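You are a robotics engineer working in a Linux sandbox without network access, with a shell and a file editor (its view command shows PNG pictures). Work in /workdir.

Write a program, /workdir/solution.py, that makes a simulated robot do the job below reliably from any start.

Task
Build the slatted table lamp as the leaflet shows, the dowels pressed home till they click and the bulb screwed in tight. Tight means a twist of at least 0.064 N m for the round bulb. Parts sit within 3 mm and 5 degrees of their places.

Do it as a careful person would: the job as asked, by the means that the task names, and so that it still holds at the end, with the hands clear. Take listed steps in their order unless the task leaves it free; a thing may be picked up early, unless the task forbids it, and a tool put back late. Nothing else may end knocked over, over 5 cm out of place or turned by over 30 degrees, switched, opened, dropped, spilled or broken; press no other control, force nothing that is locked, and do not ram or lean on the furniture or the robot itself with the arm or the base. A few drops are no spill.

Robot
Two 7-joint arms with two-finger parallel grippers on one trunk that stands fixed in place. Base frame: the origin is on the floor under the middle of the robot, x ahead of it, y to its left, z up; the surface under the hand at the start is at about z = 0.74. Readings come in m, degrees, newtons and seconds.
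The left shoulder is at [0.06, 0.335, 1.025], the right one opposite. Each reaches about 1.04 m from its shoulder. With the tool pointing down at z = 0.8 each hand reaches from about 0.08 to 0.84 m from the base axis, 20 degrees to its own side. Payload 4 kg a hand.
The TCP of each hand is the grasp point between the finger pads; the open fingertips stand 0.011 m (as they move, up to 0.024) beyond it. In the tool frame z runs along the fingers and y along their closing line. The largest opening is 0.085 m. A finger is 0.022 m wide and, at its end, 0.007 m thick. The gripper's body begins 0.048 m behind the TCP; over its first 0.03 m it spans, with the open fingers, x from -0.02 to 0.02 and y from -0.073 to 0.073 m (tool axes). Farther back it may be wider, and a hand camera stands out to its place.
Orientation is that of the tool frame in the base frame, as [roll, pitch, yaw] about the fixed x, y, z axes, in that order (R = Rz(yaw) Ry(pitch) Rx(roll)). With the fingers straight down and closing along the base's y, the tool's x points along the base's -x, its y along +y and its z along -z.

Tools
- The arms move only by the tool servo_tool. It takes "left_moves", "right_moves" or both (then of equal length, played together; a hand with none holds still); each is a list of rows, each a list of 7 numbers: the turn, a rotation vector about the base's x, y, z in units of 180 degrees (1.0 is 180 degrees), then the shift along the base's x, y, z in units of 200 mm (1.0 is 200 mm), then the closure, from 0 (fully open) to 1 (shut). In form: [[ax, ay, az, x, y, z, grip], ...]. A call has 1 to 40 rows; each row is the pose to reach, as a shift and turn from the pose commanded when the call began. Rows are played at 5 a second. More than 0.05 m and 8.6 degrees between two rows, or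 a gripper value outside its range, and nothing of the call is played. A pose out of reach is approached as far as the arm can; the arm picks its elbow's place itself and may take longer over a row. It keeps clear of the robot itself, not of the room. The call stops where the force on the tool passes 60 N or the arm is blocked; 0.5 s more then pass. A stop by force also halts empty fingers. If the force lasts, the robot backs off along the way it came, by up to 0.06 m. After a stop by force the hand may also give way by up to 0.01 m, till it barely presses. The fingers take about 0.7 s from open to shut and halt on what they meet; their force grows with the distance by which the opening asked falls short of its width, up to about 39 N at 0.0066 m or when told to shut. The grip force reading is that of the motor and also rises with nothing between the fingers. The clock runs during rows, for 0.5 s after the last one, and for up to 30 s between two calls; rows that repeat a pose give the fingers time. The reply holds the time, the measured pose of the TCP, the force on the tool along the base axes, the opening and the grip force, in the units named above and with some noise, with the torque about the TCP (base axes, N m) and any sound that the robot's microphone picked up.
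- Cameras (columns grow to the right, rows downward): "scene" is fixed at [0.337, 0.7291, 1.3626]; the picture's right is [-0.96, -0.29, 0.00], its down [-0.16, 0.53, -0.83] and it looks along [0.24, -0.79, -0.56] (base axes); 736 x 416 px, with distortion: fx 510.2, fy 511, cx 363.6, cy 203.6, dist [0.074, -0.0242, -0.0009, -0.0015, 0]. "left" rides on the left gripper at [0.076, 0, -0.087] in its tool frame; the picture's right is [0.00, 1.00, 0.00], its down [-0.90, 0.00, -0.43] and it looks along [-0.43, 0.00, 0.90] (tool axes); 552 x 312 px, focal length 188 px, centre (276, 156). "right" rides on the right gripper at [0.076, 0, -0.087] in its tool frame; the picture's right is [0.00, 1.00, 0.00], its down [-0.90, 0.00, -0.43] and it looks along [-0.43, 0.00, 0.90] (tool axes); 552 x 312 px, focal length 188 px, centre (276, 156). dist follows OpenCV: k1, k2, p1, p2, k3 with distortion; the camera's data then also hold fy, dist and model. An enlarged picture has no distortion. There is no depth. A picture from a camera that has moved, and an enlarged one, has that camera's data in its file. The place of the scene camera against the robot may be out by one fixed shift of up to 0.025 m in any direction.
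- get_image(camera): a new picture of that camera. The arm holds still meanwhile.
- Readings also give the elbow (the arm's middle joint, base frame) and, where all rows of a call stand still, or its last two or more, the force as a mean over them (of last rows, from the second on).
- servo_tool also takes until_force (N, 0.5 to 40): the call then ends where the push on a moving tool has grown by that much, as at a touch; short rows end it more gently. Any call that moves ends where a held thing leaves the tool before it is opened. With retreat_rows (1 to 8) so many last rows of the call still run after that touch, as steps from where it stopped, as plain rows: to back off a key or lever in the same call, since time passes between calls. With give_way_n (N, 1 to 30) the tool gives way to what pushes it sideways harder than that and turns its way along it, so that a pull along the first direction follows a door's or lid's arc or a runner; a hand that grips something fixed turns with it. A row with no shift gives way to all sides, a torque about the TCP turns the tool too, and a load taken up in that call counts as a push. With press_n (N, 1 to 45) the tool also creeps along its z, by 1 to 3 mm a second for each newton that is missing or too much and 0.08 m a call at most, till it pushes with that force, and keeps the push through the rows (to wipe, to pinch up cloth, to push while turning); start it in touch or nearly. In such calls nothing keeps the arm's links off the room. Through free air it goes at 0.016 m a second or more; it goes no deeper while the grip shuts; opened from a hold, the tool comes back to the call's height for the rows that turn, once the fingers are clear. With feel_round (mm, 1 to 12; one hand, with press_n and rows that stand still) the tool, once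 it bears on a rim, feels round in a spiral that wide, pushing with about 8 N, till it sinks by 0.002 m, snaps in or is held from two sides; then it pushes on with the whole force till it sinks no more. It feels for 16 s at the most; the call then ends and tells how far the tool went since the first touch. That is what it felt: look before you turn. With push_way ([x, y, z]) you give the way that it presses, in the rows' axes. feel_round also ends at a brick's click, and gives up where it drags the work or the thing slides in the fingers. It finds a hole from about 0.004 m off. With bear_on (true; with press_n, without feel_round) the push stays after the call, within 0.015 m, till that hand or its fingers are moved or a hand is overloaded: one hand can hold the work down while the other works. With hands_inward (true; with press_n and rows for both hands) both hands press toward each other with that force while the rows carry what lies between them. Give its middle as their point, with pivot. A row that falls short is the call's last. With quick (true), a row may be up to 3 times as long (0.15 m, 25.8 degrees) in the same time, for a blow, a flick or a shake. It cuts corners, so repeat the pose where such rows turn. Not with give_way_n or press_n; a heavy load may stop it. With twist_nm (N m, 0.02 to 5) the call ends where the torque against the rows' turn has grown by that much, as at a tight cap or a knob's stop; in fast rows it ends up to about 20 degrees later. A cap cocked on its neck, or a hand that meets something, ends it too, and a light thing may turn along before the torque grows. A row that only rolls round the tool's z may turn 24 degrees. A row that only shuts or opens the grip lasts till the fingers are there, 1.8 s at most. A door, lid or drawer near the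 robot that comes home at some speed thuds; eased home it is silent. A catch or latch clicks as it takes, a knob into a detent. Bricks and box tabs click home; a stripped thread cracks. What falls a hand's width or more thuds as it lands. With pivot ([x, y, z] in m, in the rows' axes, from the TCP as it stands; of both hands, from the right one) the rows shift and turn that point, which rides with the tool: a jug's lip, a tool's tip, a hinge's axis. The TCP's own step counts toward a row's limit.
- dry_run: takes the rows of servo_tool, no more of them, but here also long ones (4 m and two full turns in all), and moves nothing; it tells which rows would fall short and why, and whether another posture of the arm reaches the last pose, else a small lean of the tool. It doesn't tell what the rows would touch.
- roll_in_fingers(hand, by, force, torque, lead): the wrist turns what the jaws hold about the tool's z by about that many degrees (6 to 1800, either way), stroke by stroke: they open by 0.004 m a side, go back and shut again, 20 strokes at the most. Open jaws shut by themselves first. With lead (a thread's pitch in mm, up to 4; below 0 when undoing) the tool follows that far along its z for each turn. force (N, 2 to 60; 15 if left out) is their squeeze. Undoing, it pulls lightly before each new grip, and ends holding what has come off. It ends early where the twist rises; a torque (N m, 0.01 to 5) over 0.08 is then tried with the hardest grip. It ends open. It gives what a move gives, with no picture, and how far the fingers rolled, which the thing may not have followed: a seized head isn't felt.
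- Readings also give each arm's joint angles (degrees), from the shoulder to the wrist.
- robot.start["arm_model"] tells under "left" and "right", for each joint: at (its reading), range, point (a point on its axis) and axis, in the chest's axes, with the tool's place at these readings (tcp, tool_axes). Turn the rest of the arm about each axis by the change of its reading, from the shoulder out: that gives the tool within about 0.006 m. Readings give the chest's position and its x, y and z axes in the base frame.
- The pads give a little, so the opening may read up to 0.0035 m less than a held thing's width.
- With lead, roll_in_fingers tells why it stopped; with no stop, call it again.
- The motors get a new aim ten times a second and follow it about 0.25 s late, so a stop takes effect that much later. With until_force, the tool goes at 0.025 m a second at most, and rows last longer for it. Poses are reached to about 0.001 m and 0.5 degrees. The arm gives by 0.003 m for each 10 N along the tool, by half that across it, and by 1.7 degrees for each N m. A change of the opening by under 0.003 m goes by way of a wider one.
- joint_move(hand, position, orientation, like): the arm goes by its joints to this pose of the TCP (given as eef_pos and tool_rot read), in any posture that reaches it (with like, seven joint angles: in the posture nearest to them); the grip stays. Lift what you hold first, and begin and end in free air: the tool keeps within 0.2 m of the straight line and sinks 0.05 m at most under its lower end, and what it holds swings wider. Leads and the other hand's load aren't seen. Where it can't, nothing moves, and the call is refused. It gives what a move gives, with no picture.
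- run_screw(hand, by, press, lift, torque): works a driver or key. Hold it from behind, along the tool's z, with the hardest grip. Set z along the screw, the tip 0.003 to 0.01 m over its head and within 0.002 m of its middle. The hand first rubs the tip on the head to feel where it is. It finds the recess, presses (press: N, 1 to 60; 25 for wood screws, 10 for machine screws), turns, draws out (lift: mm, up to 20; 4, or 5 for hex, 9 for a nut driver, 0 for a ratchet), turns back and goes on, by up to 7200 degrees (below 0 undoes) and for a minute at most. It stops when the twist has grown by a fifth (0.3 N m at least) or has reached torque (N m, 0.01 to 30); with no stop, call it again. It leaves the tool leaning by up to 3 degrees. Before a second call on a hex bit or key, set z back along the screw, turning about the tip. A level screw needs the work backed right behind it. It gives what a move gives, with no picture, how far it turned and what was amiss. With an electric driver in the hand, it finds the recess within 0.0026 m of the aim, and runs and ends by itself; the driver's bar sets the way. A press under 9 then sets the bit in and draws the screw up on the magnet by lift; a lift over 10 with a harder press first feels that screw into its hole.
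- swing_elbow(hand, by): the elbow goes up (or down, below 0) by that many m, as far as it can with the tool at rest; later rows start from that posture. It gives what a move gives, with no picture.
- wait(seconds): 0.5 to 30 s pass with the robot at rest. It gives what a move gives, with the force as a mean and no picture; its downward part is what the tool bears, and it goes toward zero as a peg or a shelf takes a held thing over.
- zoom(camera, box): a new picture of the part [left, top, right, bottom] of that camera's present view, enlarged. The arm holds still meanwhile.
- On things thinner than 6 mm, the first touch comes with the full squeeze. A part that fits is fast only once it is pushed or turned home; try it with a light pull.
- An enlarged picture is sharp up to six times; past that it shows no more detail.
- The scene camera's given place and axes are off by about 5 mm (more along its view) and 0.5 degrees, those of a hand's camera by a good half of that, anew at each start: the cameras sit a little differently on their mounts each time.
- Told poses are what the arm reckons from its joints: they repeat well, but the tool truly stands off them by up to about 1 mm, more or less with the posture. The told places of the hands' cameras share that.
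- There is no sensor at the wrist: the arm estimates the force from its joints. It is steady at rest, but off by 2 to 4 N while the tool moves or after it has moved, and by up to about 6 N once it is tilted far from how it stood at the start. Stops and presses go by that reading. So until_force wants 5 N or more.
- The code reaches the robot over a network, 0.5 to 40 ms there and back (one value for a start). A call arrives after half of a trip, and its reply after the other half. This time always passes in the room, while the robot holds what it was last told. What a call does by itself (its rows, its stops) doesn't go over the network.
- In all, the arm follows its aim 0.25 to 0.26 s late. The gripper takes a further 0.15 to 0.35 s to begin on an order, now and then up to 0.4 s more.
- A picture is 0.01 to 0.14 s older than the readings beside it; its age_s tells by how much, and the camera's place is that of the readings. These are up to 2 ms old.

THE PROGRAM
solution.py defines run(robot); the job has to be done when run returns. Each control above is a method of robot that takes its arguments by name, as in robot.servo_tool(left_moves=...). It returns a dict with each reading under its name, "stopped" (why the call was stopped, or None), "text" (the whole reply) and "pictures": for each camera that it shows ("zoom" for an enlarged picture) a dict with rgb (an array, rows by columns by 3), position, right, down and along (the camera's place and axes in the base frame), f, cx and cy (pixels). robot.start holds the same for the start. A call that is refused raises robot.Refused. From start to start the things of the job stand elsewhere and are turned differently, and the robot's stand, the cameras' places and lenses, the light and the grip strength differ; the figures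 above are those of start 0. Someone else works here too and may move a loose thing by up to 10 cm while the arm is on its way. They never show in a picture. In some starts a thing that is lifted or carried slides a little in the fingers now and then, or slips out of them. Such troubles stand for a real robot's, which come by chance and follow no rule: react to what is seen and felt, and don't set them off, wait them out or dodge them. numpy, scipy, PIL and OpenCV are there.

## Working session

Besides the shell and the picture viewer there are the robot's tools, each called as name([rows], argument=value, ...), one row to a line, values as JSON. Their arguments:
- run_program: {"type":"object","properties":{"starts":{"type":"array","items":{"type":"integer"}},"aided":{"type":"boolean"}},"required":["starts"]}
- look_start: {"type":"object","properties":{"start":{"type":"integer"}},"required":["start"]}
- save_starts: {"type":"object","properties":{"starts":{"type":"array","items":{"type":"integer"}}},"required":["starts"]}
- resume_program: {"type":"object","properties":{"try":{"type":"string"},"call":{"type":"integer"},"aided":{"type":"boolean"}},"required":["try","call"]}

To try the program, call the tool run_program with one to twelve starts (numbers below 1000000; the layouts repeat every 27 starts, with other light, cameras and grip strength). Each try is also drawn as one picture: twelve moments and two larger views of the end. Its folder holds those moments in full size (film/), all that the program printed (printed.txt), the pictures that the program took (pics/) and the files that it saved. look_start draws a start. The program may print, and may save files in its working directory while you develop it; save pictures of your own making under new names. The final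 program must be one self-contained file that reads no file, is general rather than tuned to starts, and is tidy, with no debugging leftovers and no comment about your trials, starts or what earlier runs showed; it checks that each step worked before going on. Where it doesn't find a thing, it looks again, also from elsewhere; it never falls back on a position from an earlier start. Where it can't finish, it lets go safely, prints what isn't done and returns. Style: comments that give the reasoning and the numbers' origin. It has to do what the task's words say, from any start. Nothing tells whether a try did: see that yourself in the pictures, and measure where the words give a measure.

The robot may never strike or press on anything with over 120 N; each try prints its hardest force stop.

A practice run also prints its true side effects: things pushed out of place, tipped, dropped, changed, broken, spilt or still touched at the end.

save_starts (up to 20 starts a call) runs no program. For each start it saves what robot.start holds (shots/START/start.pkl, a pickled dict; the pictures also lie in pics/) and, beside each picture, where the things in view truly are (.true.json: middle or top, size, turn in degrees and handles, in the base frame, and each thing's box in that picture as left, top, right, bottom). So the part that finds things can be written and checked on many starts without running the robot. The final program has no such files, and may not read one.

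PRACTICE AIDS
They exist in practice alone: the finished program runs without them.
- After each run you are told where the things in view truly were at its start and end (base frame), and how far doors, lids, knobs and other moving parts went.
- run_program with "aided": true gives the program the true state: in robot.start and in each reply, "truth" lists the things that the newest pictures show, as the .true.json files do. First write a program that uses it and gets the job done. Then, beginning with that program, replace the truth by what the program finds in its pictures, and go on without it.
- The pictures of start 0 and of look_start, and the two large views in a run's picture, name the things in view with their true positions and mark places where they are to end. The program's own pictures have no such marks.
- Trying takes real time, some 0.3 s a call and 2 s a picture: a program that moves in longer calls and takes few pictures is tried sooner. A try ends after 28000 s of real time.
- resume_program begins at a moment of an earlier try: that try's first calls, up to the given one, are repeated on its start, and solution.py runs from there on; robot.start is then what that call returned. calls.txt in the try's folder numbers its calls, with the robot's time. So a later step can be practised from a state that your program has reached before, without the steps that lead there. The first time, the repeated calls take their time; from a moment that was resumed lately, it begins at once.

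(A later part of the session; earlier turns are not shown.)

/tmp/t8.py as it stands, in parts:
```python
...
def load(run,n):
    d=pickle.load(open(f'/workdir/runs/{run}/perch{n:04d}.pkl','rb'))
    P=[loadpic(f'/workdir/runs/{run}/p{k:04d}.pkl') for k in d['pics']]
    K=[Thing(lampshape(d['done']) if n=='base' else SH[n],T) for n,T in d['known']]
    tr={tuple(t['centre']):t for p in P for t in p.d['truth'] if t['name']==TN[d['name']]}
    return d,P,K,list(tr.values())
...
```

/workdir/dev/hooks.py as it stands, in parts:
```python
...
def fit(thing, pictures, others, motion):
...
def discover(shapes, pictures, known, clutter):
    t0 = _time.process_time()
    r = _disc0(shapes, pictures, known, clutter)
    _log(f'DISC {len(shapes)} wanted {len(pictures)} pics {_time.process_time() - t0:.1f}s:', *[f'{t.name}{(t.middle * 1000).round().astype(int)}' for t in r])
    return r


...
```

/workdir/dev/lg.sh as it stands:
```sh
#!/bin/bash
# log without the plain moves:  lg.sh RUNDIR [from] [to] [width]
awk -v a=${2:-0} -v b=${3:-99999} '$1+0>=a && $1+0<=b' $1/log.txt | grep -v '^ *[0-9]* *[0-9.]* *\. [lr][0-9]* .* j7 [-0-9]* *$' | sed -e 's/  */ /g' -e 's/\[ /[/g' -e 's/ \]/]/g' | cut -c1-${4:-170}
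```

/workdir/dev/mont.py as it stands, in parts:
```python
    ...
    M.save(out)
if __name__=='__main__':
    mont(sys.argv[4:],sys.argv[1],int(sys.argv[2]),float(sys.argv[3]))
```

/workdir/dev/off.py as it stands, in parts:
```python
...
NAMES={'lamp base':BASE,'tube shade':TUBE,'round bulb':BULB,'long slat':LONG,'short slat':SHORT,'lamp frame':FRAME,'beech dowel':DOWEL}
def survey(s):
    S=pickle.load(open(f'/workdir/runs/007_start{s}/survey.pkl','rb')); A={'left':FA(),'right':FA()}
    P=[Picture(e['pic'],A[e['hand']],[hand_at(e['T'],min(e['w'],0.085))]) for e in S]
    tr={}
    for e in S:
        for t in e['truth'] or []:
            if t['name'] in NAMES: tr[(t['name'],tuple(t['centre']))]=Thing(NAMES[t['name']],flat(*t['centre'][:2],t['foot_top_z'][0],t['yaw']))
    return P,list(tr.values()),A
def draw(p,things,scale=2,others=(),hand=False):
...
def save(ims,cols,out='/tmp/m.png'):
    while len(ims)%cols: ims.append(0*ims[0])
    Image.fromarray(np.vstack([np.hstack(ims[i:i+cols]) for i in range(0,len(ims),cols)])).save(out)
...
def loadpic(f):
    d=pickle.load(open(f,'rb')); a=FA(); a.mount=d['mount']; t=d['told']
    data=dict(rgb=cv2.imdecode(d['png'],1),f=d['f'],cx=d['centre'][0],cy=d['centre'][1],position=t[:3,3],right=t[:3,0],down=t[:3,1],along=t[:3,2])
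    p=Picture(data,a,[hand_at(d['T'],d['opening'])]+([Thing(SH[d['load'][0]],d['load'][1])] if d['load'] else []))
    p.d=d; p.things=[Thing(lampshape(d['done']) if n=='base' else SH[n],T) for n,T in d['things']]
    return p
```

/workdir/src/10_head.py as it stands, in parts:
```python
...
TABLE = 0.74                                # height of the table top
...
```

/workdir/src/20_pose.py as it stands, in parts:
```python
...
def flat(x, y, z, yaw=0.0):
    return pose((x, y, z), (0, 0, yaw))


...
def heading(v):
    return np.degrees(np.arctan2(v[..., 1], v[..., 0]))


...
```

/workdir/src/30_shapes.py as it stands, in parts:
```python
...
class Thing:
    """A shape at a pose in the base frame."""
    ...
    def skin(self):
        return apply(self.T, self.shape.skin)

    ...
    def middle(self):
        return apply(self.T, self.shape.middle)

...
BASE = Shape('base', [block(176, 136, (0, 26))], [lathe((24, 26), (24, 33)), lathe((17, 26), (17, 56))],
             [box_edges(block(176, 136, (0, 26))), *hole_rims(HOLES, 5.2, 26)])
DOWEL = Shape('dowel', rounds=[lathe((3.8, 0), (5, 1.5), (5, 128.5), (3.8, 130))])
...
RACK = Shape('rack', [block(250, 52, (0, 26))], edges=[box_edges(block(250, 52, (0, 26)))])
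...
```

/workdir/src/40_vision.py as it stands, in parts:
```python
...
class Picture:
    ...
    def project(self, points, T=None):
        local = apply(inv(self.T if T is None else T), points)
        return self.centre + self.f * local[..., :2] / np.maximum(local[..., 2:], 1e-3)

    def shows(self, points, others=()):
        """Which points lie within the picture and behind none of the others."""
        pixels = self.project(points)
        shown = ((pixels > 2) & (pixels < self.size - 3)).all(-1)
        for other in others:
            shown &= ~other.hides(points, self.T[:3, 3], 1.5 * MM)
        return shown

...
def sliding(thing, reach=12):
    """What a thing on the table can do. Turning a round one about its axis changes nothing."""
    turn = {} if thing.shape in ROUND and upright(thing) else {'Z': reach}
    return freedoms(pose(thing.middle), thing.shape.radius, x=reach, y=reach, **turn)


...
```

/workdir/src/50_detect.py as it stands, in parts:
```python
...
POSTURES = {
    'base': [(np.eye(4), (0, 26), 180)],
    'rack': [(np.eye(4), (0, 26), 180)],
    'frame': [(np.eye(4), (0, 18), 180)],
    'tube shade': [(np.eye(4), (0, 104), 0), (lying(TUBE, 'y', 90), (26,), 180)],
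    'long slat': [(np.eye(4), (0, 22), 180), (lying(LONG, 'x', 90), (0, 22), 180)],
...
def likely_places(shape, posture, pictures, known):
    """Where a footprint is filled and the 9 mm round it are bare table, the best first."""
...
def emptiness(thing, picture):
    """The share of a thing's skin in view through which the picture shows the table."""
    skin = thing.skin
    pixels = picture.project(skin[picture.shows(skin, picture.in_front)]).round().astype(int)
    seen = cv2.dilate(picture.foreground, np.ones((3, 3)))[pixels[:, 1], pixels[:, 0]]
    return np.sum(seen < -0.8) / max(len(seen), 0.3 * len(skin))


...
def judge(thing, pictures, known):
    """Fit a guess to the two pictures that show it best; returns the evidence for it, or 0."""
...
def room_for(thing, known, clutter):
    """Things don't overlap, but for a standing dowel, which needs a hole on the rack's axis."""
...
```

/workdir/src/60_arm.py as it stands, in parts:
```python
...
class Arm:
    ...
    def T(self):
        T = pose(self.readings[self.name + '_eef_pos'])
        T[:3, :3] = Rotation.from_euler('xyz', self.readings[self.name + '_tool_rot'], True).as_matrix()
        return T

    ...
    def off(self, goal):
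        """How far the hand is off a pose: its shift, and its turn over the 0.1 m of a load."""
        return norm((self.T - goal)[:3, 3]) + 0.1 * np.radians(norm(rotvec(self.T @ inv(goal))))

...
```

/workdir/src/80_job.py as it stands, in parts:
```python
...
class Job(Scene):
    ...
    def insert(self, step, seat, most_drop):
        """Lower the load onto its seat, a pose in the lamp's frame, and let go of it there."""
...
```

```bash
cd /workdir && bash dev/lg.sh runs/019_start194 0 140 260 | grep -v "FIT measure\|^.*> seek_strays" | head -60; echo; n=$(grep "STEP 5" runs/019_start193/log.txt | awk '{print $1}'); awk -v a=$n -v b=$((n+25)) '$1+0>=a && $1+0<=b' runs/019_start193/log.txt | sed -e 's/  */ /g' | cut -c1-200
```

```text
 0 0.0 > survey
 2 15.8 TEXT []
 12 37.1 DISC 1 wanted 1 pics 0.4s:
 12 37.1 DISC 1 wanted 1 pics 0.3s:
 12 37.1 DISC 1 wanted 1 pics 0.4s:
 12 37.1 DISC 1 wanted 1 pics 1.1s: base[648 -111 768]
 20 59.7 CAL left share 0.98 [-2.7 -1.7 1.4] [0.09, 0.21, 0.03] err [0.9 -0.5 0.] yaw 0.6 tilt 0.0/0
 30 83.4 DISC 1 wanted 1 pics 0.3s:
 30 83.4 DISC 1 wanted 1 pics 0.3s:
 30 83.4 DISC 1 wanted 1 pics 0.3s:
 30 83.4 DISC 1 wanted 1 pics 1.1s: base[646 -107 768]
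 38 105.9 CAL right share 0.97 [0.6 -1.5 -1.] [0.11, 0.06, 0.06] err [0.6 -1.1 0.] yaw 0.4 tilt 0.0/0
 38 105.9 DISC 17 wanted 8 pics 14.1s: base[649 -109 768] rack[721 -726 753] frame[766 -450 749] tube shade[431 46 792] long slat[532 271 751] long slat[693 106 751] long slat[335 164 751] long slat[832 309 751] short slat[505 -274 751] short slat[446 -135 751
 55 154.8 DISC 4 wanted 8 pics 0.3s:
 55 154.8 < survey True cpu 22.3
 55 154.8 > choose_site
 55 154.8 < choose_site [540. -20. 740.]y45 cpu 0.5
 55 154.8 > free short slat[446. -135. 751.]
 55 154.8 > relocate short slat[446. -135. 751.]
 55 154.8 > pick right short slat at [445.9 -134.5 751.] grip [-0. 0. 28.2] lean 0/0 yaw 70/30 spare 14
 58 163.4 DISC 4 wanted 1 pics 0.3s:
 61 170.3 . r21u6 [444.7 -135.9 817.9] [-180. -0. 69.] F [0.6 1.6 0.5] w38.0 j1 8 j2 37 j7 20 
 63 173.4 . r12u6 [444.5 -135.5 767.9] [-180. 0. 70.] F [2. -0.5 -0.1] w38.0 j1 11 j2 43 j7 18 
 65 176.4 > put_down [380. -280. 740.]y30
 68 181.2 DISC 4 wanted 1 pics 0.3s:
 70 188.0 . r29u6 [379.2 -279.8 798.1] [-180. -0. 30.] F [1.1 0.6 1.] w24.1 j1 -3 j2 29 j7 4 
 71 191.4 . r15u6 [379.6 -279.6 768.2] [180. 0. 30.] F [-0.2 0.9 1.] w24.1 j1 1 j2 34 j7 2 STOP row 14
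 71 191.4 > release
 73 194.4 < relocate True cpu 1.5
 73 194.4 > pick right base at [649.5 -108.8 768.] grip [-0. 0. 59.8] lean 0/0 yaw 45/41 spare 14
 76 199.9 DISC 4 wanted 1 pics 0.3s:
 79 205.8 . r17u6 [648.3 -108.8 849.7] [180. -0. 45.] F [0.9 0.1 0.7] w48.0 j1 13 j2 55 j7 15 
 81 208.7 . r12u6 [649.2 -108.9 799.9] [180. -0. 45.] F [0.2 1.2 0.5] w48.0 j1 12 j2 58 j7 13 
 83 211.9 > put_down [540. -20. 740.]y45
 86 216.3 DISC 4 wanted 1 pics 0.3s:
 88 223.2 . r29u6 [539.1 -20.1 829.6] [180. 0. 42.] F [0.1 0.9 -8.2] w36.0 j1 23 j2 49 j7 -4 
 89 226.8 . r15u6 [539.8 -19.3 799.4] [-180. -0. 42.] F [1.6 0.1 -6.1] w36.0 j1 23 j2 51 j7 -4 
 89 226.8 > release
 91 229.8 ===== STEP 0 dowel
 91 229.8 > inspect dowel
 94 233.2 FIT inspect base share 0.98 n 187 moved [0.4 0.2 0.] [0. 0. 0.1] err [0.4 -0.8 0.] yaw 0.1 tilt 0.0/0
 94 233.2 FIT inspect dowel share 0.09 n 57 moved [-0.4 -0.1 -0.] [0.1 -0.1 -0.] err [-243.9 -259.1 4.] tilt 0.1/0
 96 240.2 FIT inspect base share 0.97 n 215 moved [-0.3 0.3 0.] [0. 0. 0.1] err [0.1 -0.5 0.] yaw 0.2 tilt 0.0/0
 96 240.2 FIT inspect dowel share 0.11 n 56 moved [0.1 0.2 -0.] [-0.2 -0. -0.] err [-243.6 -258.5 4.] tilt 0.2/0
 96 240.2 > bring dowel
 114 278.6 DISC 4 wanted 8 pics 0.9s:
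 132 311.6 DISC 4 wanted 8 pics 0.8s:
 132 311.6 DISC 4 wanted 8 pics 0.3s:
 132 311.6 !! Unfinished no dowel was found
 132 311.6 Traceback (most recent call last):
 File "solution.py", line 2068, in _build
 _build0(self)
 ~~~~~~~^^^^^^
 File "solution.py", line 1828, in build
 self.persist(self.advance)
 ~~~~~~~~~~~~^^^^^^^^^^^^^^
 File "solution.py", line 1567, in persist
 if action():
 ~~~~~~^^
 File "solution.py", line 2059, in _adv

 218 530.1 . l4 [561.3 -19.2 889.8] [-180. 0. -76.] F [-1.1 -1.2 -1. ] w0.0 j1 29 j2 49 j7 34 
 218 530.1 < push_home True cpu 0.1
 218 530.1 ===== STEP 5 tube shade
 218 530.1 > bring tube shade
 218 530.1 > seek_strays
 218 530.1 > pick right tube shade at [431.4 -72.8 792. ] grip [ 0. 0. 96.2] lean 0/0 yaw 60/59 spare 14
 219 531.8 . l5 [561.4 -19.7 925.5] [-180. -0. -76.] F [ 0.5 -0.1 0.2] w0.0 j1 29 j2 48 j7 35 
 220 537.0 . l24 [ 400.8 520.3 1029.9] [180. -0. 0.] F [-1.2 0.2 0.1] w0.0 j1 -20 j2 12 j7 32 
 221 541.6 . r20 [431.6 -73.3 935.8] [180. 0. 60.] F [-0.9 -0.8 1.9] w43.5 j1 13 j2 29 j7 9 
 223 543.3 . r3 [431.5 -73.4 935.8] [180. 0. 60.] F [-1.1 -1.3 1.8] w70.4 j1 13 j2 29 j7 9 
 224 543.3 FIT measure tube shade share 0.95 n 124 moved [-0.1 -0.5 0. ] [0. 0. 0.] err [0.4 0.7 0. ] tilt 0.0/0
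 225 546.3 . r12u6 [431.5 -73.3 886.2] [180. -0. 60.] F [1.2 1.5 1.9] w70.4 j1 14 j2 33 j7 7 
 226 546.3 FIT measure tube shade share 0.94 n 124 moved [0. 0.2 0. ] [0. 0. 0.] err [0.4 1. 0. ] tilt 0.0/0
 227 549.2 . r12u6 [431.3 -72.7 836.7] [-180. 0. 60.] F [-0.8 -0.6 0.7] w70.4 j1 16 j2 38 j7 5 
 228 550.3 . r3 [431.5 -73.5 836.1] [180. -0. 60.] F [ 0.7 -1.1 1. ] w70.4 j1 16 j2 38 j7 4 
 229 552.0 . r3 [431.5 -73.4 836.1] [-180. -0. 60.] F [ 1.7 -0.6 2.2] w55.1 j1 16 j2 38 j7 4 
 230 553.5 . r5 [431.6 -73.4 866.3] [-180. -0. 60.] F [-1.1 0.3 2.3] w55.1 j1 15 j2 35 j7 6 
 230 553.5 > insert tube shade [-0. 0. 26.]y75 0.0000
 231 555.8 . r8 [430.9 -73. 996.4] [180. 0. 60.] F [ 0.4 -0.4 3.3] w8.8 j1 12 j2 26 j7 12 STOP stopped in row 8 (right hand): the held thing left the tool; the commanded pose is now the measured one h
 231 555.8 TEXT ["right joints allow a turn about the tool's z of: [210.0, -210.0]", 'heard: thud', 'stopped in row 8 (right hand): the held thing left the tool; the commanded pose is now the measured
 231 555.8 !! Trouble the tube shade slipped out of the fingers
 231 555.8 > recover
 232 557.9 . r3 [430.8 -73. 996.5] [180. 0. 60.] F [0.7 0.1 3.2] w62.6 j1 12 j2 26 j7 12 
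 232 557.9 > lose tube shade[431. -73. 952.]
 233 559.2 . r4 [ 430.9 -73.1 1016.7] [180. 0. 60.] F [ 0.3 0.8 -0.1] w62.6 j1 12 j2 25 j7 13 
 233 559.2 > seek_strays
 234 563.7 . r20 [ 399.9 -519.9 1029.7] [-180. 0. 0.] F [ 0.2 -0.4 1.8] w62.6 j1 -34 j2 13 j7 29 heard: thud
 235 569.2 . l25 [ 400.1 -73.1 1032.4] [180. -0. 0.] F [-0.6 -0.3 -0.3] w0.0 j1 42 j2 32 j7 -55 
 236 569.2 DISC 1 wanted 1 pics 0.3s:
 237 571.9 . l9 [ 400.6 77. 1033.3] [-180. 0. -0.] F [-0.3 -0.8 0.8] w0.0 j1 27 j2 18 j7 -40 
 238 571.9 DISC 1 wanted 2 pics 0.3s:
 239 575.5 . l14 [ 396.2 -216.5 1030.9] [179. -1. 0.] F [-0.1 -1.6 0.6] w0.0 j1 55 j2 50 j7 -61 
 240 575.5 DISC 1 wanted 3 pics 0.4s:
 241 580.9 . l22 [ 420.3 -42.9 1034. ] [180. -0. -90.] F [-0.2 -1.3 -0.8] w0.0 j1 28 j2 33 j7 31 
 242 580.9 DISC 1 wanted 4 pics 0.4s:
 243 583.6 . l9 [ 562.1 -42.4 1032.6] [-178. 0. -90.] F [-0.6 -0.2 1.1] w0.0 j1 29 j2 49 j7 44 
```

```bash
cd /workdir && cat src/50_detect.py
```

```text
# ---------------------------------------------------------------- finding things on the table

CELL = 3 * MM
GRID = np.stack(np.meshgrid(*[np.arange(*span, CELL) for span in WORK_AREA], [0.0], indexing='ij'), -1)[:, :, 0]


def lying(shape, axis, angle):
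    """The pose of a shape tipped over, resting on z = 0 with its middle over the origin."""
    tipped = Thing(shape, turned(axis, angle))
    return pose((*-tipped.middle[:2], -tipped.corners[:, 2].min())) @ tipped.T


# How each thing can rest, the heights (mm) at which it then fills its footprint, and the turn
# after which it looks the same. The first posture is the one in which it is delivered.
# Big things come first, as small ones fit onto them too. A standing dowel has too small a
# footprint; it is looked for along the rack.
POSTURES = {
    'base': [(np.eye(4), (0, 26), 180)],
    'rack': [(np.eye(4), (0, 26), 180)],
    'frame': [(np.eye(4), (0, 18), 180)],
    'tube shade': [(np.eye(4), (0, 104), 0), (lying(TUBE, 'y', 90), (26,), 180)],
    'long slat': [(np.eye(4), (0, 22), 180), (lying(LONG, 'x', 90), (0, 22), 180)],
    'short slat': [(np.eye(4), (0, 22), 180), (lying(SHORT, 'x', 90), (0, 22), 180)],
    'bulb': [(np.eye(4), (52,), 0), (lying(BULB, 'y', 82), (18,), 360)],
    'dowel': [(pose((0, 0, 6 * MM)), None, 0), (lying(DOWEL, 'y', 90), (5,), 180)],
}


def unexplained(picture, known, value):
    """A picture's foreground, with this value wherever a known thing shows."""
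    seen = picture.foreground.copy()
    for thing in known:
        for corners in thing.shape.solids:
            corners = apply(thing.T, corners)
            if picture.shows(corners).any():
                outline = cv2.convexHull(np.int32(picture.project(corners).clip(-3000, 3000).round()))
                cv2.polylines(cv2.fillConvexPoly(seen, outline, value), [outline], True, value, 3)
    return seen


def plan_view(pictures, heights, known):
    """Per cell of the table: towards +1 if something fills it at all these heights, else -1.

    Where a known thing covers the view, that is weak evidence that nothing else is there.
    """
    total, weight = 0.0, 1e-3
    for picture in pictures:
        seen = unexplained(picture, known, -0.3)
        layers = [cv2.remap(seen, np.float32(picture.project(GRID + UP * (TABLE + h * MM))),
                            None, cv2.INTER_LINEAR) for h in heights]
        # Steep views count most: flat ones are coarse, and tall things cover much of them.
        steep = unit(picture.T[:3, 3] - GRID - UP * TABLE)[..., 2] ** 4
        total = total + steep * np.min(layers, 0)
        weight = weight + steep * np.abs(np.min(layers, 0))
    return np.float32(total / (weight + 0.05))


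def footprint(thing):
    """The cells round the origin that a thing covers."""
    half = int(norm(thing.corners[:, :2], axis=1).max() / CELL) + 5
    mask = np.zeros((2 * half + 1,) * 2, np.uint8)
    for corners in thing.shape.solids:
        cells = apply(thing.T, corners)[:, 1::-1] / CELL * 8 + half * 8 + 3.5
        mask = np.maximum(mask, cv2.resize(cv2.fillConvexPoly(
            np.zeros(np.multiply(mask.shape, 8), np.uint8), cv2.convexHull(np.int32(cells.round())), 255),
            mask.shape, interpolation=cv2.INTER_AREA))
    return np.float32(mask) / 255


def likely_places(shape, posture, pictures, known):
    """Where a footprint is filled and the 9 mm round it are bare table, the best first."""
    rest, heights, period = posture
    if shape.name == 'base':        # the lamp grows with each slat
        heights += (shape.edges[..., 2].max() / MM,)
    plan = plan_view(pictures, heights, known)
    yaws, scores = np.arange(0, period or 1, 5), []
    for yaw in yaws:
        core = footprint(Thing(shape, turned('z', yaw) @ rest))
        band = cv2.dilate(core, cv2.getStructuringElement(cv2.MORPH_ELLIPSE, (7, 7))) - core
        scores.append(cv2.filter2D(plan, -1, (core / core.sum() - band / band.sum()) / 2,
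                                   borderType=cv2.BORDER_CONSTANT))
    best, turn = np.max(scores, 0), np.argmax(scores, 0)
    peaks = np.argwhere((best == cv2.dilate(best, np.ones((5, 5)))) & (best > 0.25))
    for cell in sorted(map(tuple, peaks), key=lambda cell: -best[cell]):
        yield Thing(shape, flat(*GRID[cell][:2], TABLE, yaws[turn[cell]]) @ rest)


def emptiness(thing, picture):
    """The share of a thing's skin in view through which the picture shows the table."""
    skin = thing.skin
    pixels = picture.project(skin[picture.shows(skin, picture.in_front)]).round().astype(int)
    seen = cv2.dilate(picture.foreground, np.ones((3, 3)))[pixels[:, 1], pixels[:, 0]]
    return np.sum(seen < -0.8) / max(len(seen), 0.3 * len(skin))


def part_of_longer(thing, pictures, others, share):
    """Whether what was taken for a short slat is better explained as the end of a long one."""
    rivals = [Thing(LONG, thing.T @ pose(x * X)) for x in (-0.02, 0.02) if thing.shape is SHORT]
    return any(fit(rival, pictures, others, sliding(rival, 3)).share > share for rival in rivals)


def judge(thing, pictures, known):
    """Fit a guess to the two pictures that show it best; returns the evidence for it, or 0."""
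    shown = {p: p.shows(thing.skin[::5], [*known, *p.in_front]).mean() for p in pictures}
    if max(shown.values()) < 0.5:
        return 0
    views = sorted(pictures, key=lambda p: shown[p] / norm(p.T[:3, 3] - thing.middle) ** 3)
    # The lamp has many edges that don't show, with the same wood on both sides; in return its
    # outline must be filled to the full.
    reach, least, most = (20, 0.52, 0.03) if thing.name == 'base' and thing.shape is not BASE else (10, 0.68, 0.14)
    thing.T, share, count = fit(thing, views[-2:], known, sliding(thing, reach))
    real = (share > least and count > 12 and max(emptiness(thing, view) for view in views[-3:]) < most
            and not part_of_longer(thing, views[-2:], known, share))
    return (share - least + 0.05) ** 2 * count if real else 0


def overlap(a, b):
    """Whether the footprints of two things share more than rough fits may (150 mm2)."""
    outlines = [[cv2.convexHull(np.float32(apply(thing.T, corners)[:, :2] / MM))
                 for corners in thing.shape.solids] for thing in (a, b)]
    return any(cv2.intersectConvexConvex(p, q)[0] > 150 for p, q in product(*outlines))


def room_for(thing, known, clutter):
    """Things don't overlap, but for a standing dowel, which needs a hole on the rack's axis."""
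    near = [k for k in known if norm(k.middle - thing.middle) < k.shape.radius + thing.shape.radius]
    if thing.shape is DOWEL and upright(thing):
        return gap(thing, [k for k in near if k.shape is not RACK]) > 10 * MM and any(
            (np.abs(apply(inv(k.T), thing.middle)[:2]) < (0.12, 0.008)).all()
            for k in near if k.shape is RACK)
    return (not any(overlap(thing, k) for k in near)
            and (norm(clutter[:, :2] - thing.middle[:2], axis=1) > 9 * MM).all())


def discover(shapes, pictures, known, clutter):
    """Look in wide pictures for things of these shapes, beside those that are known.

    Fallen things are looked for only once the clutter is mapped, as it has look-alikes.
    """
    found = []
    for name, postures in POSTURES.items():
        wanted, guesses = [shape for shape in shapes if shape.name == name], []
        for posture in postures[:2 if len(clutter) else 1] if wanted else ():
            if posture[1] is None:
                guesses += [Thing(DOWEL, rack.T @ pose(x * X) @ posture[0]) for rack in known + found
                            if rack.shape is RACK for x in np.arange(-0.105, 0.11, 0.015)]
                continue
            places = likely_places(wanted[0], posture, pictures, known + found)
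            guesses += islice((g for g in places if room_for(g, known + found, clutter)), 4 * len(wanted) + 22)
        if name == 'base':      # with an odd slat on it, the lamp is not the same turned round
            guesses += [Thing(guess.shape, guess.T @ turned('z', 180)) for guess in guesses]
        # From afar a slat on its side looks much like an upright one, which is the likelier.
        merits = [judge(guess, pictures, known + found) * (1 if upright(guess) else 0.5)
                  for guess in guesses]
        for i in np.argsort(merits)[::-1]:
            if wanted and merits[i] > 0 and room_for(guesses[i], known + found, clutter):
                found.append(guesses[i])
                wanted.pop()
        if name == 'base' and wanted:       # its parts would be taken for loose ones
            break
    return found


def map_clutter(pictures, known):
    """Points that fill whatever is neither bare table nor a known thing.

    Its height can't be seen. The tallest such thing is the leaflet, which leans back from its
    foot, rising 1.3 mm per mm to 0.25 m; all clutter is taken to do so, from 20 mm on.
    """
    taken = cv2.morphologyEx(np.uint8(plan_view(pictures, (0,), known) > -0.05),
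                             cv2.MORPH_OPEN, np.ones((5, 5)))
    depth = np.zeros(taken.shape)
    for row in range(1, len(taken)):
        depth[row] = taken[row] * (depth[row - 1] + CELL)
    cells, tops = GRID[::3, ::3][taken[::3, ::3] > 0], depth[::3, ::3][taken[::3, ::3] > 0]
    tops = np.minimum(0.02 + 1.3 * tops, 0.25)
    return np.vstack([(cells + UP * (TABLE + tops - down)[:, None])[tops > down]
                      for down in np.arange(0, 0.25, 0.02)])


# ---------------------------------------------------------------- parts that fell onto others

def perched(thing):
    """Whether a thing rests otherwise than in one of its postures on the table."""
    return all(abs(thing.middle[2] - TABLE - apply(rest, thing.shape.middle)[2]) > 2 * MM
               for rest, _, _ in POSTURES[thing.name])


def carve(cells, pictures, known, clutter):
    """Per cell of a volume: the share of the pictures that show something unexplained there,
    or -1 where one shows the table through it or something else stands."""
    votes, empty = 0.0, np.pad(~inside(cells)[1:-1, 1:-1, 1:-1], 1, constant_values=True)
    for picture in pictures:
        seen = unexplained(picture, known, 0)
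        for pixel in picture.project(clutter[picture.shows(clutter)]):      # 10 pixels are about 15 mm
            cv2.circle(seen, np.int32(pixel), 10, 0, -1)
        pixels = np.float32(picture.project(cells)).reshape(len(cells), -1, 2)
        sharp, grown = (cv2.remap(image, pixels, None, cv2.INTER_LINEAR).reshape(empty.shape)
                        for image in (seen, cv2.dilate(seen, np.ones((3, 3)))))
        votes, empty = votes + sharp / len(pictures), empty | (grown < -0.8)
    rest = cells[~empty]
    taken = cKDTree(clutter).query(rest, distance_upper_bound=0.015)[0] < np.inf
    for thing in known:
        taken |= thing.distances(rest) < -1 * MM
    empty[~empty] = taken
    return np.where(empty, -1, votes)


def fillings(shape, cells, volume):
    """Poses in which a shape fills the volume best: random ones, improved by trial and error."""
    random = np.random.default_rng(0)
    body = random.uniform(shape.corners.min(0), shape.corners.max(0), (2000, 3))
    body = body[Thing(shape, np.eye(4)).distances(body) < 0][:100] - shape.middle
    seeds = cells[volume > 0.35]

    def score(middles, turns):
        points = middles[:, None] + body @ turns.as_matrix().transpose(0, 2, 1)
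        index = np.clip((points - cells[0, 0, 0]) / CELL + 0.5, 0, np.array(volume.shape) - 1)
        # Seen from above, the space over a thing is hard to tell from it; but parts lie low.
        return volume[tuple(index.astype(int).transpose(2, 0, 1))].mean(1) - 3 * np.maximum(middles[:, 2] - TABLE - 0.03, 0)

    if not len(seeds):
        return
    turns = Rotation.random(40000, random)
    middles = random.choice(seeds, len(turns)) - turns.apply(random.choice(body, len(turns)))
    best = score(middles, turns).argsort()[-40:]
    for spread in np.geomspace(12 * MM, 1 * MM, 30):
        middles, turns = np.repeat(middles[best], 60, 0), turns[np.repeat(best, 60)]
        # Steps are taken in the shape's own axes and a few at a time; the first stays put.
        steps = random.normal(0, spread, (40, 60, 6)) * (random.random((40, 60, 6)) < 0.4)
        steps[:, 0] = 0
        shifts, twists = np.hsplit(steps.reshape(-1, 6), 2)
        middles, turns = middles + turns.apply(shifts), turns * Rotation.from_rotvec(twists / body.std(0)[[1, 2, 0]].clip(0.02))
        scores = score(middles, turns)
        best = scores.reshape(40, 60).argmax(1) + 60 * np.arange(40)
    kept = []
    for i in best[scores[best].argsort()[::-1]]:
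        if scores[i] > 0.1 and all(norm(middles[i] - middle) > 8 * MM for middle in kept):
            kept.append(middles[i])
            yield pose(middles[i], turns[i].as_rotvec(degrees=True)) @ pose(-shape.middle)


def fit_freely(thing, pictures, known):
    """Fit a thing in all its freedoms, searching the shifts and the turns by turns."""
    for wide, far in (('xyz', 5), ('XYZ', 15), ('xyz', 5), ('XYZ', 5)):
        reach = {axis: far if axis in wide else 1.5 for axis in 'xyzXYZ'[:5 if thing.shape in ROUND else 6]}
        found = fit(thing, pictures, known, freedoms(thing.T @ pose(thing.shape.middle), thing.shape.radius, **reach))
        thing = Thing(thing.shape, found.T)
    return found


def on_the_base(shape, pictures, known):
    """Poses of a small part lying on the base's top, where no table shows round its outline.

    Every place is tried, in steps of twice what a fit reaches.
    """
    rest, _, period = POSTURES[shape.name][1]
    guesses = [Thing(shape, lamp.T @ flat(x * MM, y * MM, 26 * MM, yaw) @ rest)
               for lamp in known if lamp.name == 'base'
               for x, y, yaw in product(range(-72, 73, 24), range(-60, 61, 24), range(0, period, 20))]
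    fits = [fit(guess, pictures[-2:], known, sliding(guess)) for guess in guesses if gap(guess, known) > -8 * MM]
    return [found.T for found in sorted(fits, key=lambda found: found.share ** 4 * found.count)[-4:]]


def find_perched(lost, pictures, known, clutter):
    """Look for a part in any attitude within 0.2 m of where it was, in pictures from several sides."""
    shape, (x, y, _) = lost.shape, lost.middle
    across, heights = np.arange(-0.2, 0.2, CELL), np.arange(-CELL, 0.18, CELL)
    cells = np.stack(np.meshgrid(x + across, y + across, TABLE + heights, indexing='ij'), -1)
    # After a short fall it lies much as it was held, on the first thing under it.
    fallen = Thing(shape, lost.T)
    while min(gap(fallen, known), fallen.corners[:, 2].min() - TABLE) > 1 * MM:
        fallen.T = raised(fallen.T, -2 * MM)
    fits = [fit_freely(Thing(shape, fit(fallen, pictures, known, sliding(fallen, 25)).T), pictures, known)]
    for T in islice(fillings(shape, cells, carve(cells, pictures, known, clutter)), 6):
        guesses = [T]
        if shape in (LONG, SHORT):      # its outline hardly tells which way its holes point
            level = np.degrees(np.arctan2(T[2, 1], T[2, 2]))
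            guesses = [T @ pose(shape.middle, (roll - level) * X) @ pose(-shape.middle) for roll in range(0, 180, 15)]
            guesses.sort(key=lambda T: -fit(Thing(shape, T), pictures, known, sliding(Thing(shape, T), 3)).share)
        fits += [fit_freely(Thing(shape, guess), pictures, known) for guess in guesses[:3]]
    if shape in (DOWEL, BULB):
        fits += [fit_freely(Thing(shape, T), pictures, known) for T in on_the_base(shape, pictures, known)]

    def merit(found):
        thing = Thing(shape, found.T)
        sunk = -min(0, gap(thing, known), thing.corners[:, 2].min() - TABLE)
        bare = max(emptiness(thing, picture) for picture in pictures)
        return found.share ** 4 * found.count / (1 + (sunk / (4 * MM)) ** 2 + (bare / 0.1) ** 2)

    # Long edges don't tell how far along them a part lies, nor its ends where they point:
    # so the best fits are shifted along the part, and swung about either end, while that helps.
    length = UP if shape in ROUND else X
    ends = [pose(shape.middle + side * 0.04 * length) for side in (-1, 1)]
    moves = [pose(side * 0.012 * length) for side in (-1, 1)]
    moves += [end @ pose(turn=side * 10 * axis) @ inv(end)
              for end, side, axis in product(ends, (-1, 1), (Y, np.cross(Y, length)))]
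    for best in sorted(fits, key=merit)[:-3:-1]:
        for _ in range(4):
            better = max((fit_freely(Thing(shape, best.T @ move), pictures, known) for move in moves), key=merit)
            if merit(better) < 1.05 * merit(best):
                break
            fits.append(best := better)
    best = max(fits, key=merit)
    if best.share < 0.7 or merit(best) < 12:
        return None
    # A round part's turn about its axis is free; it is taken as in its lying posture.
    return Thing(shape, best.T @ turned('z', heading(-best.T[2]) * (shape in ROUND)))
```

```bash
cd /workdir && grep -n "DISC 17" runs/019_start194/log.txt | cut -c1-700; ls runs/019_start194/*.pkl | head -40 | xargs -n1 basename | tr '\n' ' '; cat src/10_head.py; cat > /tmp/b2.py <<'E'
exec(open('/workdir/dev/off.py').read())
fs=sorted(glob.glob('/workdir/runs/019_start194/p0*.pkl'))
P=[loadpic(f) for f in fs]
P=[p for p in P if p.d['who']=='view'][:8]
st=pickle.load(open('/workdir/runs/019_start194/state0.pkl','rb'))
rack=[Thing(RACK,T) for n,T in st['things'] if n=='rack']
for p in P: p.arm.mount=st['mounts'][p.d['arm']=='right']
save([draw(p,rack,scale=1.3) for p in P],2)
E
python3 /tmp/b2.py
```

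```text
35:  38  105.9   DISC 17 wanted 8 pics 14.1s: base[ 649 -109  768] rack[ 721 -726  753] frame[ 766 -450  749] tube shade[431  46 792] long slat[532 271 751] long slat[693 106 751] long slat[335 164 751] long slat[832 309 751] short slat[ 505 -274  751] short slat[ 446 -135  751] short slat[ 601 -407  751] short slat[ 424 -462  751] bulb[605 246 776]
p0006.pkl p0008.pkl p0010.pkl p0012.pkl p0014.pkl p0016.pkl p0018.pkl p0020.pkl p0024.pkl p0026.pkl p0028.pkl p0030.pkl p0032.pkl p0034.pkl p0036.pkl p0038.pkl p0040.pkl p0042.pkl p0044.pkl p0046.pkl p0049.pkl p0051.pkl p0053.pkl p0055.pkl p0058.pkl p0060.pkl p0062.pkl p0068.pkl p0069.pkl p0076.pkl p0078.pkl p0080.pkl p0086.pkl p0087.pkl p0094.pkl p0096.pkl p0099.pkl p0101.pkl p0103.pkl p0105.pkl """Builds the slatted table lamp: base, four dowels, bulb, tube shade, eight slats, top frame.

Everything is found with the hand cameras, by laying a model of each part on the edges seen.
Each camera is first calibrated on the lamp's base, which is then moved to where both arms reach
it. A part is measured again just before it is gripped, and once more in the hand together with
the lamp, so that the camera's errors cancel. It is lowered by feel, and the step counts as done
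only when the part is seen, heard or felt to be home. Whatever slips or is moved is looked for,
set right and tried again.

Lengths are in metres and angles in degrees, unless a comment says mm.
"""
from collections import namedtuple
from contextlib import suppress
from functools import cached_property, lru_cache
from itertools import chain, combinations, islice, product

import cv2
import numpy as np
from numpy.linalg import inv, norm
from scipy.optimize import least_squares
from scipy.spatial import ConvexHull, cKDTree
from scipy.spatial.transform import Rotation

MM = 0.001
X, Y, UP = np.eye(3)
TABLE = 0.74                                # height of the table top
WORK_AREA = ((0.26, 1.02), (-0.74, 0.62))   # the part of the table that the arms can serve
```

View /tmp/m.png

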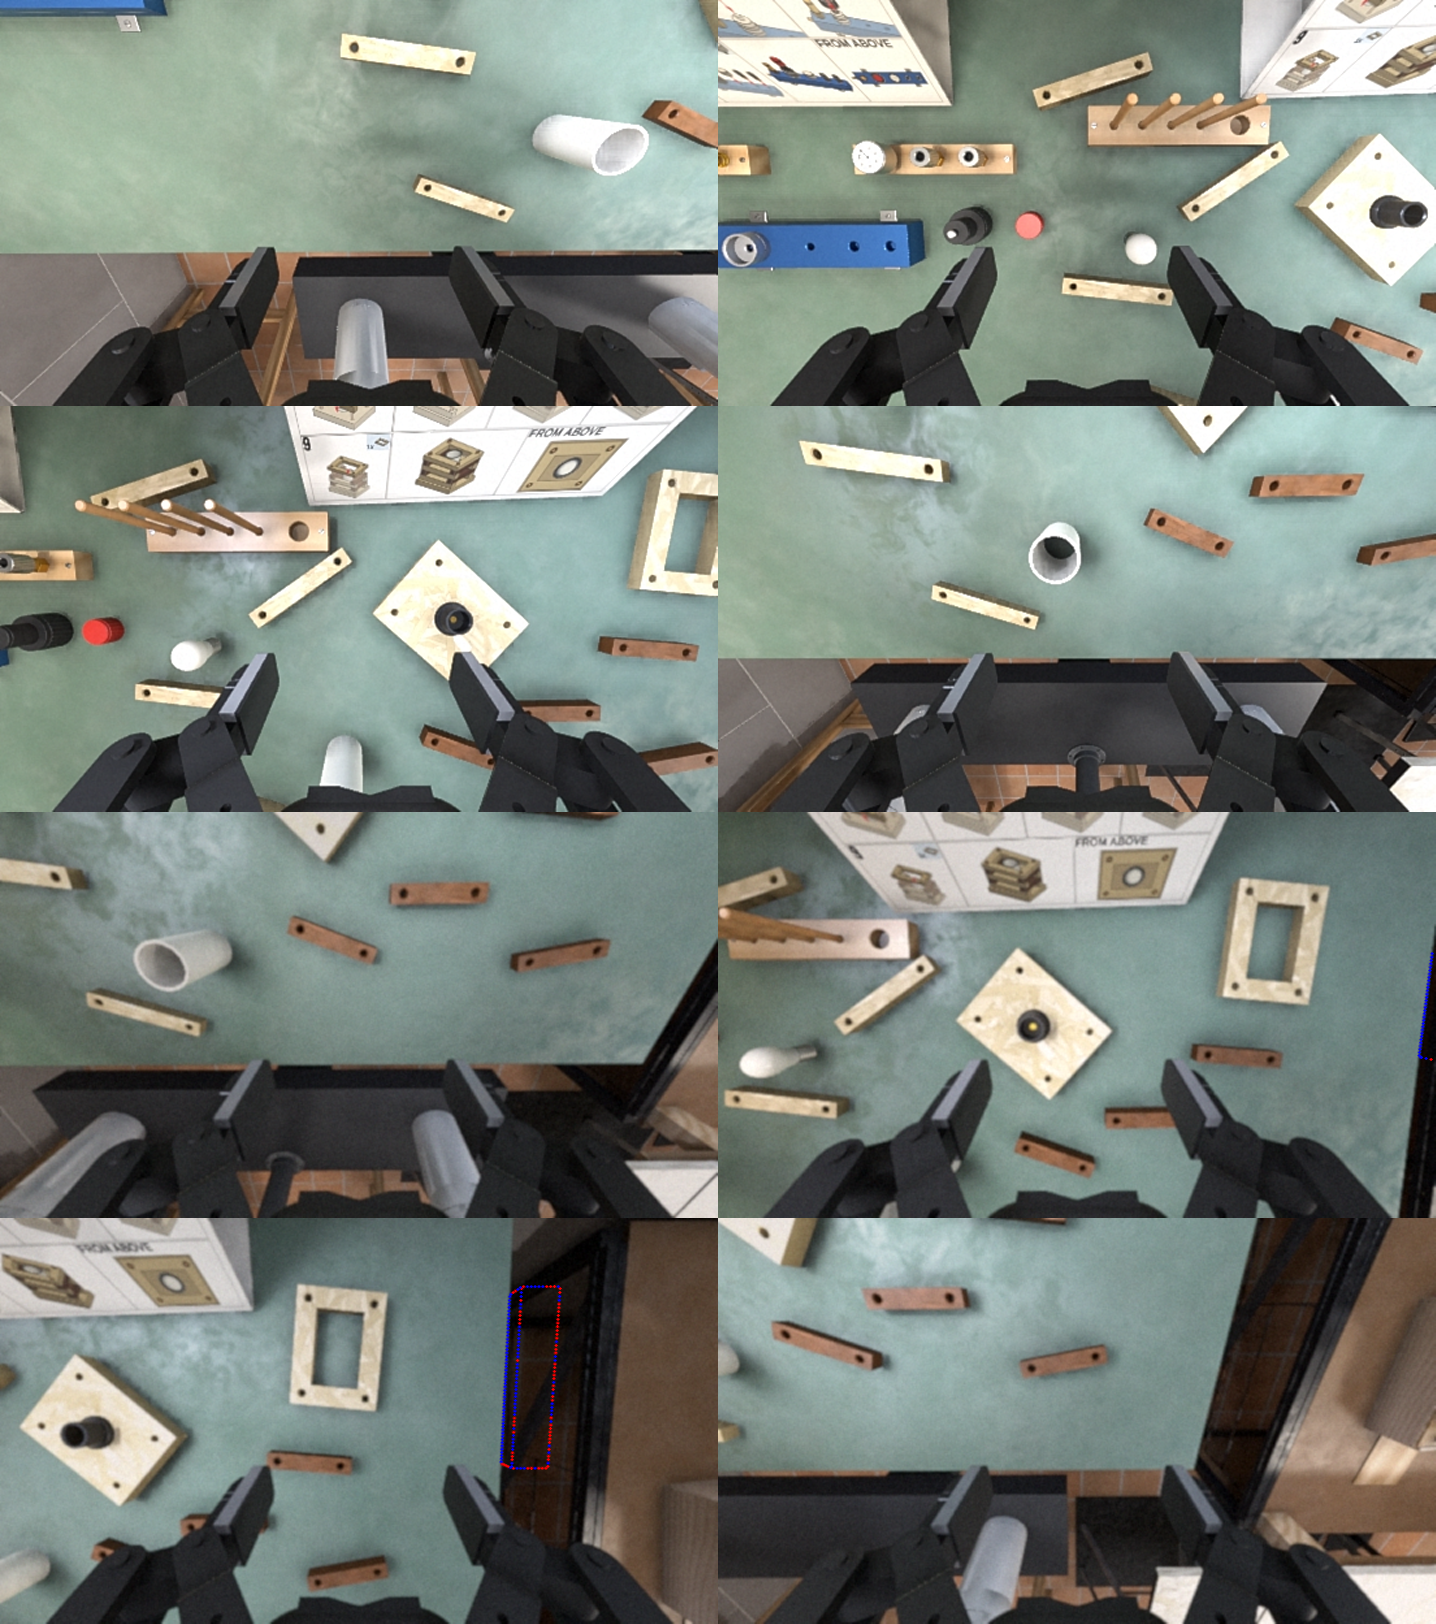

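```bash
cd /workdir && cat >> /tmp/b2.py <<'E'
base=[Thing(BASE,T) for n,T in st['things'] if n=='base']
base=discover([BASE],P,[],np.zeros((0,3)))
for g in islice((g for g in likely_places(RACK,POSTURES['rack'][0],P,base) if room_for(g,base,np.zeros((0,3)))),26):
    m0=g.middle.copy(); m=judge(g,P,base); 
    shown = {p: p.shows(g.skin[::5], [*base, *p.in_front]).mean() for p in P}
    views = sorted(P, key=lambda p: shown[p] / norm(p.T[:3, 3] - g.middle) ** 3)
    f=fit(g,views[-2:],base,sliding(g,1))
    if f.share>0.55: print(m0,g.middle,heading(g.T[:3,0]).round(),round(m,2),round(f.share,2),f.count)
E
python3 /tmp/b2.py; for d in runs/01[4-9]_start*; do grep -h "DISC 17" $d/log.txt | grep -o "rack\[[^]]*\]" | tr '\n' ' '; done | tr -s ' ' | fold -w 200
```

```text
[0.725 0.541 0.753] [0.7313 0.5445 0.753 ] 90.0 0 0.59 282
[0.77  0.193 0.753] [0.7707 0.1901 0.753 ] 90.0 0 0.64 370
[ 0.68  -0.725  0.753] [ 0.6817 -0.7259  0.753 ] -0.0 0 0.58 226
[ 0.626 -0.725  0.753] [ 0.6217 -0.7242  0.753 ] 1.0 0 0.58 220
[ 0.698 -0.725  0.753] [ 0.6967 -0.7259  0.753 ] -0.0 0 0.6 218
rack[768 242 753] rack[770 339 753] rack[770 339 753] rack[770 240 753] rack[770 190 753] rack[770 188 753] rack[771 190 753] rack[770 240 753] rack[771 140 753] rack[771 339 753] rack[770 241 753] ra
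ck[770 190 753] rack[769 190 753] rack[770 190 753] rack[771 190 753] rack[770 241 753] rack[770 240 753] rack[770 141 753] rack[770 340 753] rack[770 339 753] rack[771 240 753] rack[770 189 753] rack
[770 241 753] rack[771 240 753] rack[770 242 753] rack[769 240 753] rack[770 240 753] rack[770 142 753] rack[769 340 753] rack[771 341 753] rack[770 190 753] rack[771 191 753] rack[769 240 753] rack[7
71 341 753] rack[771 192 753] rack[771 241 753] rack[770 140 753] rack[770 240 753] rack[770 240 753] rack[770 240 753] rack[770 140 753] rack[771 338 753] rack[770 339 753] rack[770 240 753] rack[771
 338 753] rack[771 340 753] rack[770 241 753] rack[ 721 -726 753] rack[770 190 753] rack[770 190 753] rack[769 240 753] 
```

```bash
cd /workdir && cat > /tmp/sv.py <<'E'
exec(open('/workdir/dev/off.py').read())
import collections
def survey_pics(d):
    st=pickle.load(open(d+'/state0.pkl','rb')); P=[]
    for f in sorted(glob.glob(d+'/p0*.pkl'))[:24]:
        p=loadpic(f)
        if p.d['who']=='view': p.arm.mount=st['mounts'][p.d['arm']=='right']; P.append(p)
    P=P[:8]
    tr={}
    for p in P:
        for t in p.d['truth'] or []:
            if t['name'] in NAMES: tr[(t['name'],tuple(np.round(t['centre'],3)))]=Thing(NAMES[t['name']],flat(*t['centre'][:2],t['foot_top_z'][0],t['yaw']))
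    return P,list(tr.values())
if __name__=='__main__':
  R=collections.defaultdict(list)
  for d in sorted(glob.glob('/workdir/runs/01[4-9]_start*')):
    try: P,T=survey_pics(d)
    except Exception as e: continue
    dw=[t for t in T if t.shape is DOWEL]
    rack=Thing(RACK,flat(0.77,np.mean([t.middle[1] for t in dw])-0.03,TABLE,90))
    known=[]
    order=list(POSTURES)
    for t in sorted(T+[rack],key=lambda t:order.index(t.name)):
        kn=[k for k in known if k.name!=t.name]
        shown = {p: p.shows(t.skin[::5], [*kn, *p.in_front]).mean() for p in P}
        views = sorted(P, key=lambda p: shown[p] / norm(p.T[:3, 3] - t.middle) ** 3)
        f=fit(t,views[-2:],kn,sliding(t,10)); g=Thing(t.shape,f.T)
        R[t.name].append((round(f.share,2),round(max(emptiness(g,v) for v in views[-3:]),2),d[14:])); known.append(t)
  for k,v in R.items(): print(k,len(v),np.percentile([x[0] for x in v],[0,2,10,50]).round(2),sorted(v)[:4],'empt',sorted(x[1] for x in v)[-3:])
E
time python3 /tmp/sv.py
```

```text
base 72 [0.78 0.79 0.87 0.96] [(np.float64(0.78), np.float64(0.0), '017_start170'), (np.float64(0.79), np.float64(0.0), '016_start143'), (np.float64(0.8), np.float64(0.0), '018_start170'), (np.float64(0.82), np.float64(0.0), '014_start87')] empt [np.float64(0.0), np.float64(0.01), np.float64(0.02)]
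rack 72 [0.6  0.61 0.65 0.7 ] [(np.float64(0.6), np.float64(0.0), '016_start136'), (np.float64(0.6), np.float64(0.0), '019_start200'), (np.float64(0.63), np.float64(0.0), '014_start67'), (np.float64(0.63), np.float64(0.0), '016_start140')] empt [np.float64(0.0), np.float64(0.0), np.float64(0.01)]
frame 72 [0.79 0.86 0.91 0.96] [(np.float64(0.79), np.float64(0.0), '018_start173'), (np.float64(0.86), np.float64(0.01), '016_start145'), (np.float64(0.87), np.float64(0.0), '018_start165'), (np.float64(0.89), np.float64(0.0), '017_start165')] empt [np.float64(0.03), np.float64(0.04), np.float64(0.08)]
tube shade 72 [0.81 0.82 0.84 0.9 ] [(np.float64(0.81), np.float64(0.0), '016_start142'), (np.float64(0.82), np.float64(0.0), '015_start111'), (np.float64(0.82), np.float64(0.0), '016_start143'), (np.float64(0.83), np.float64(0.0), '014_start83')] empt [np.float64(0.01), np.float64(0.02), np.float64(0.02)]
long slat 288 [0.66 0.79 0.86 0.96] [(np.float64(0.66), np.float64(0.0), '015_start115'), (np.float64(0.73), np.float64(0.0), '017_start169'), (np.float64(0.76), np.float64(0.0), '015_start111'), (np.float64(0.76), np.float64(0.0), '015_start117')] empt [np.float64(0.06), np.float64(0.07), np.float64(0.15)]
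short slat 288 [0.8  0.87 0.92 0.98] [(np.float64(0.8), np.float64(0.0), '016_start138'), (np.float64(0.8), np.float64(0.0), '019_start138'), (np.float64(0.82), np.float64(0.0), '016_start145'), (np.float64(0.86), np.float64(0.0), '016_start145')] empt [np.float64(0.09), np.float64(0.13), np.float64(0.19)]
bulb 72 [0.73 0.75 0.81 0.88] [(np.float64(0.73), np.float64(0.02), '018_start170'), (np.float64(0.74), np.float64(0.04), '017_start170'), (np.float64(0.76), np.float64(0.04), '017_start166'), (np.float64(0.8), np.float64(0.0), '014_start67')] empt [np.float64(0.15), np.float64(0.15), np.float64(0.16)]
dowel 288 [0.64 0.68 0.83 0.97] [(np.float64(0.64), np.float64(0.0), '015_start111'), (np.float64(0.67), np.float64(0.0), '015_start111'), (np.float64(0.67), np.float64(0.0), '017_start165'), (np.float64(0.67), np.float64(0.0), '017_start165')] empt [np.float64(0.0), np.float64(0.0), np.float64(0.0)]
real	1m21.992s
user	1m52.119s
sys	0m1.651s
```

```bash
cd /workdir && cat > /tmp/b3.py <<'E'
import sys; sys.path.insert(0,'/tmp')
from sv import *
ims=[]
for d in ('019_start194','016_start136','019_start200'):
    P,T=survey_pics('/workdir/runs/'+d)
    dw=[t for t in T if t.shape is DOWEL]
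    t=Thing(RACK,flat(0.77,np.mean([t.middle[1] for t in dw])-0.03,TABLE,90))
    t.T=fit(t,P[1:3],[],sliding(t,10)).T
    for p in P[1:3]:
        im=draw(p,[t],scale=4)
        c=np.int32(p.project(t.middle[None])[0]*4)
        ims.append(np.pad(im,((400,400),(400,400),(0,0)))[c[1]+400-150:c[1]+400+110,c[0]:c[0]+800])
save(ims,2)
E
python3 /tmp/b3.py
```

```text
(no output)
```

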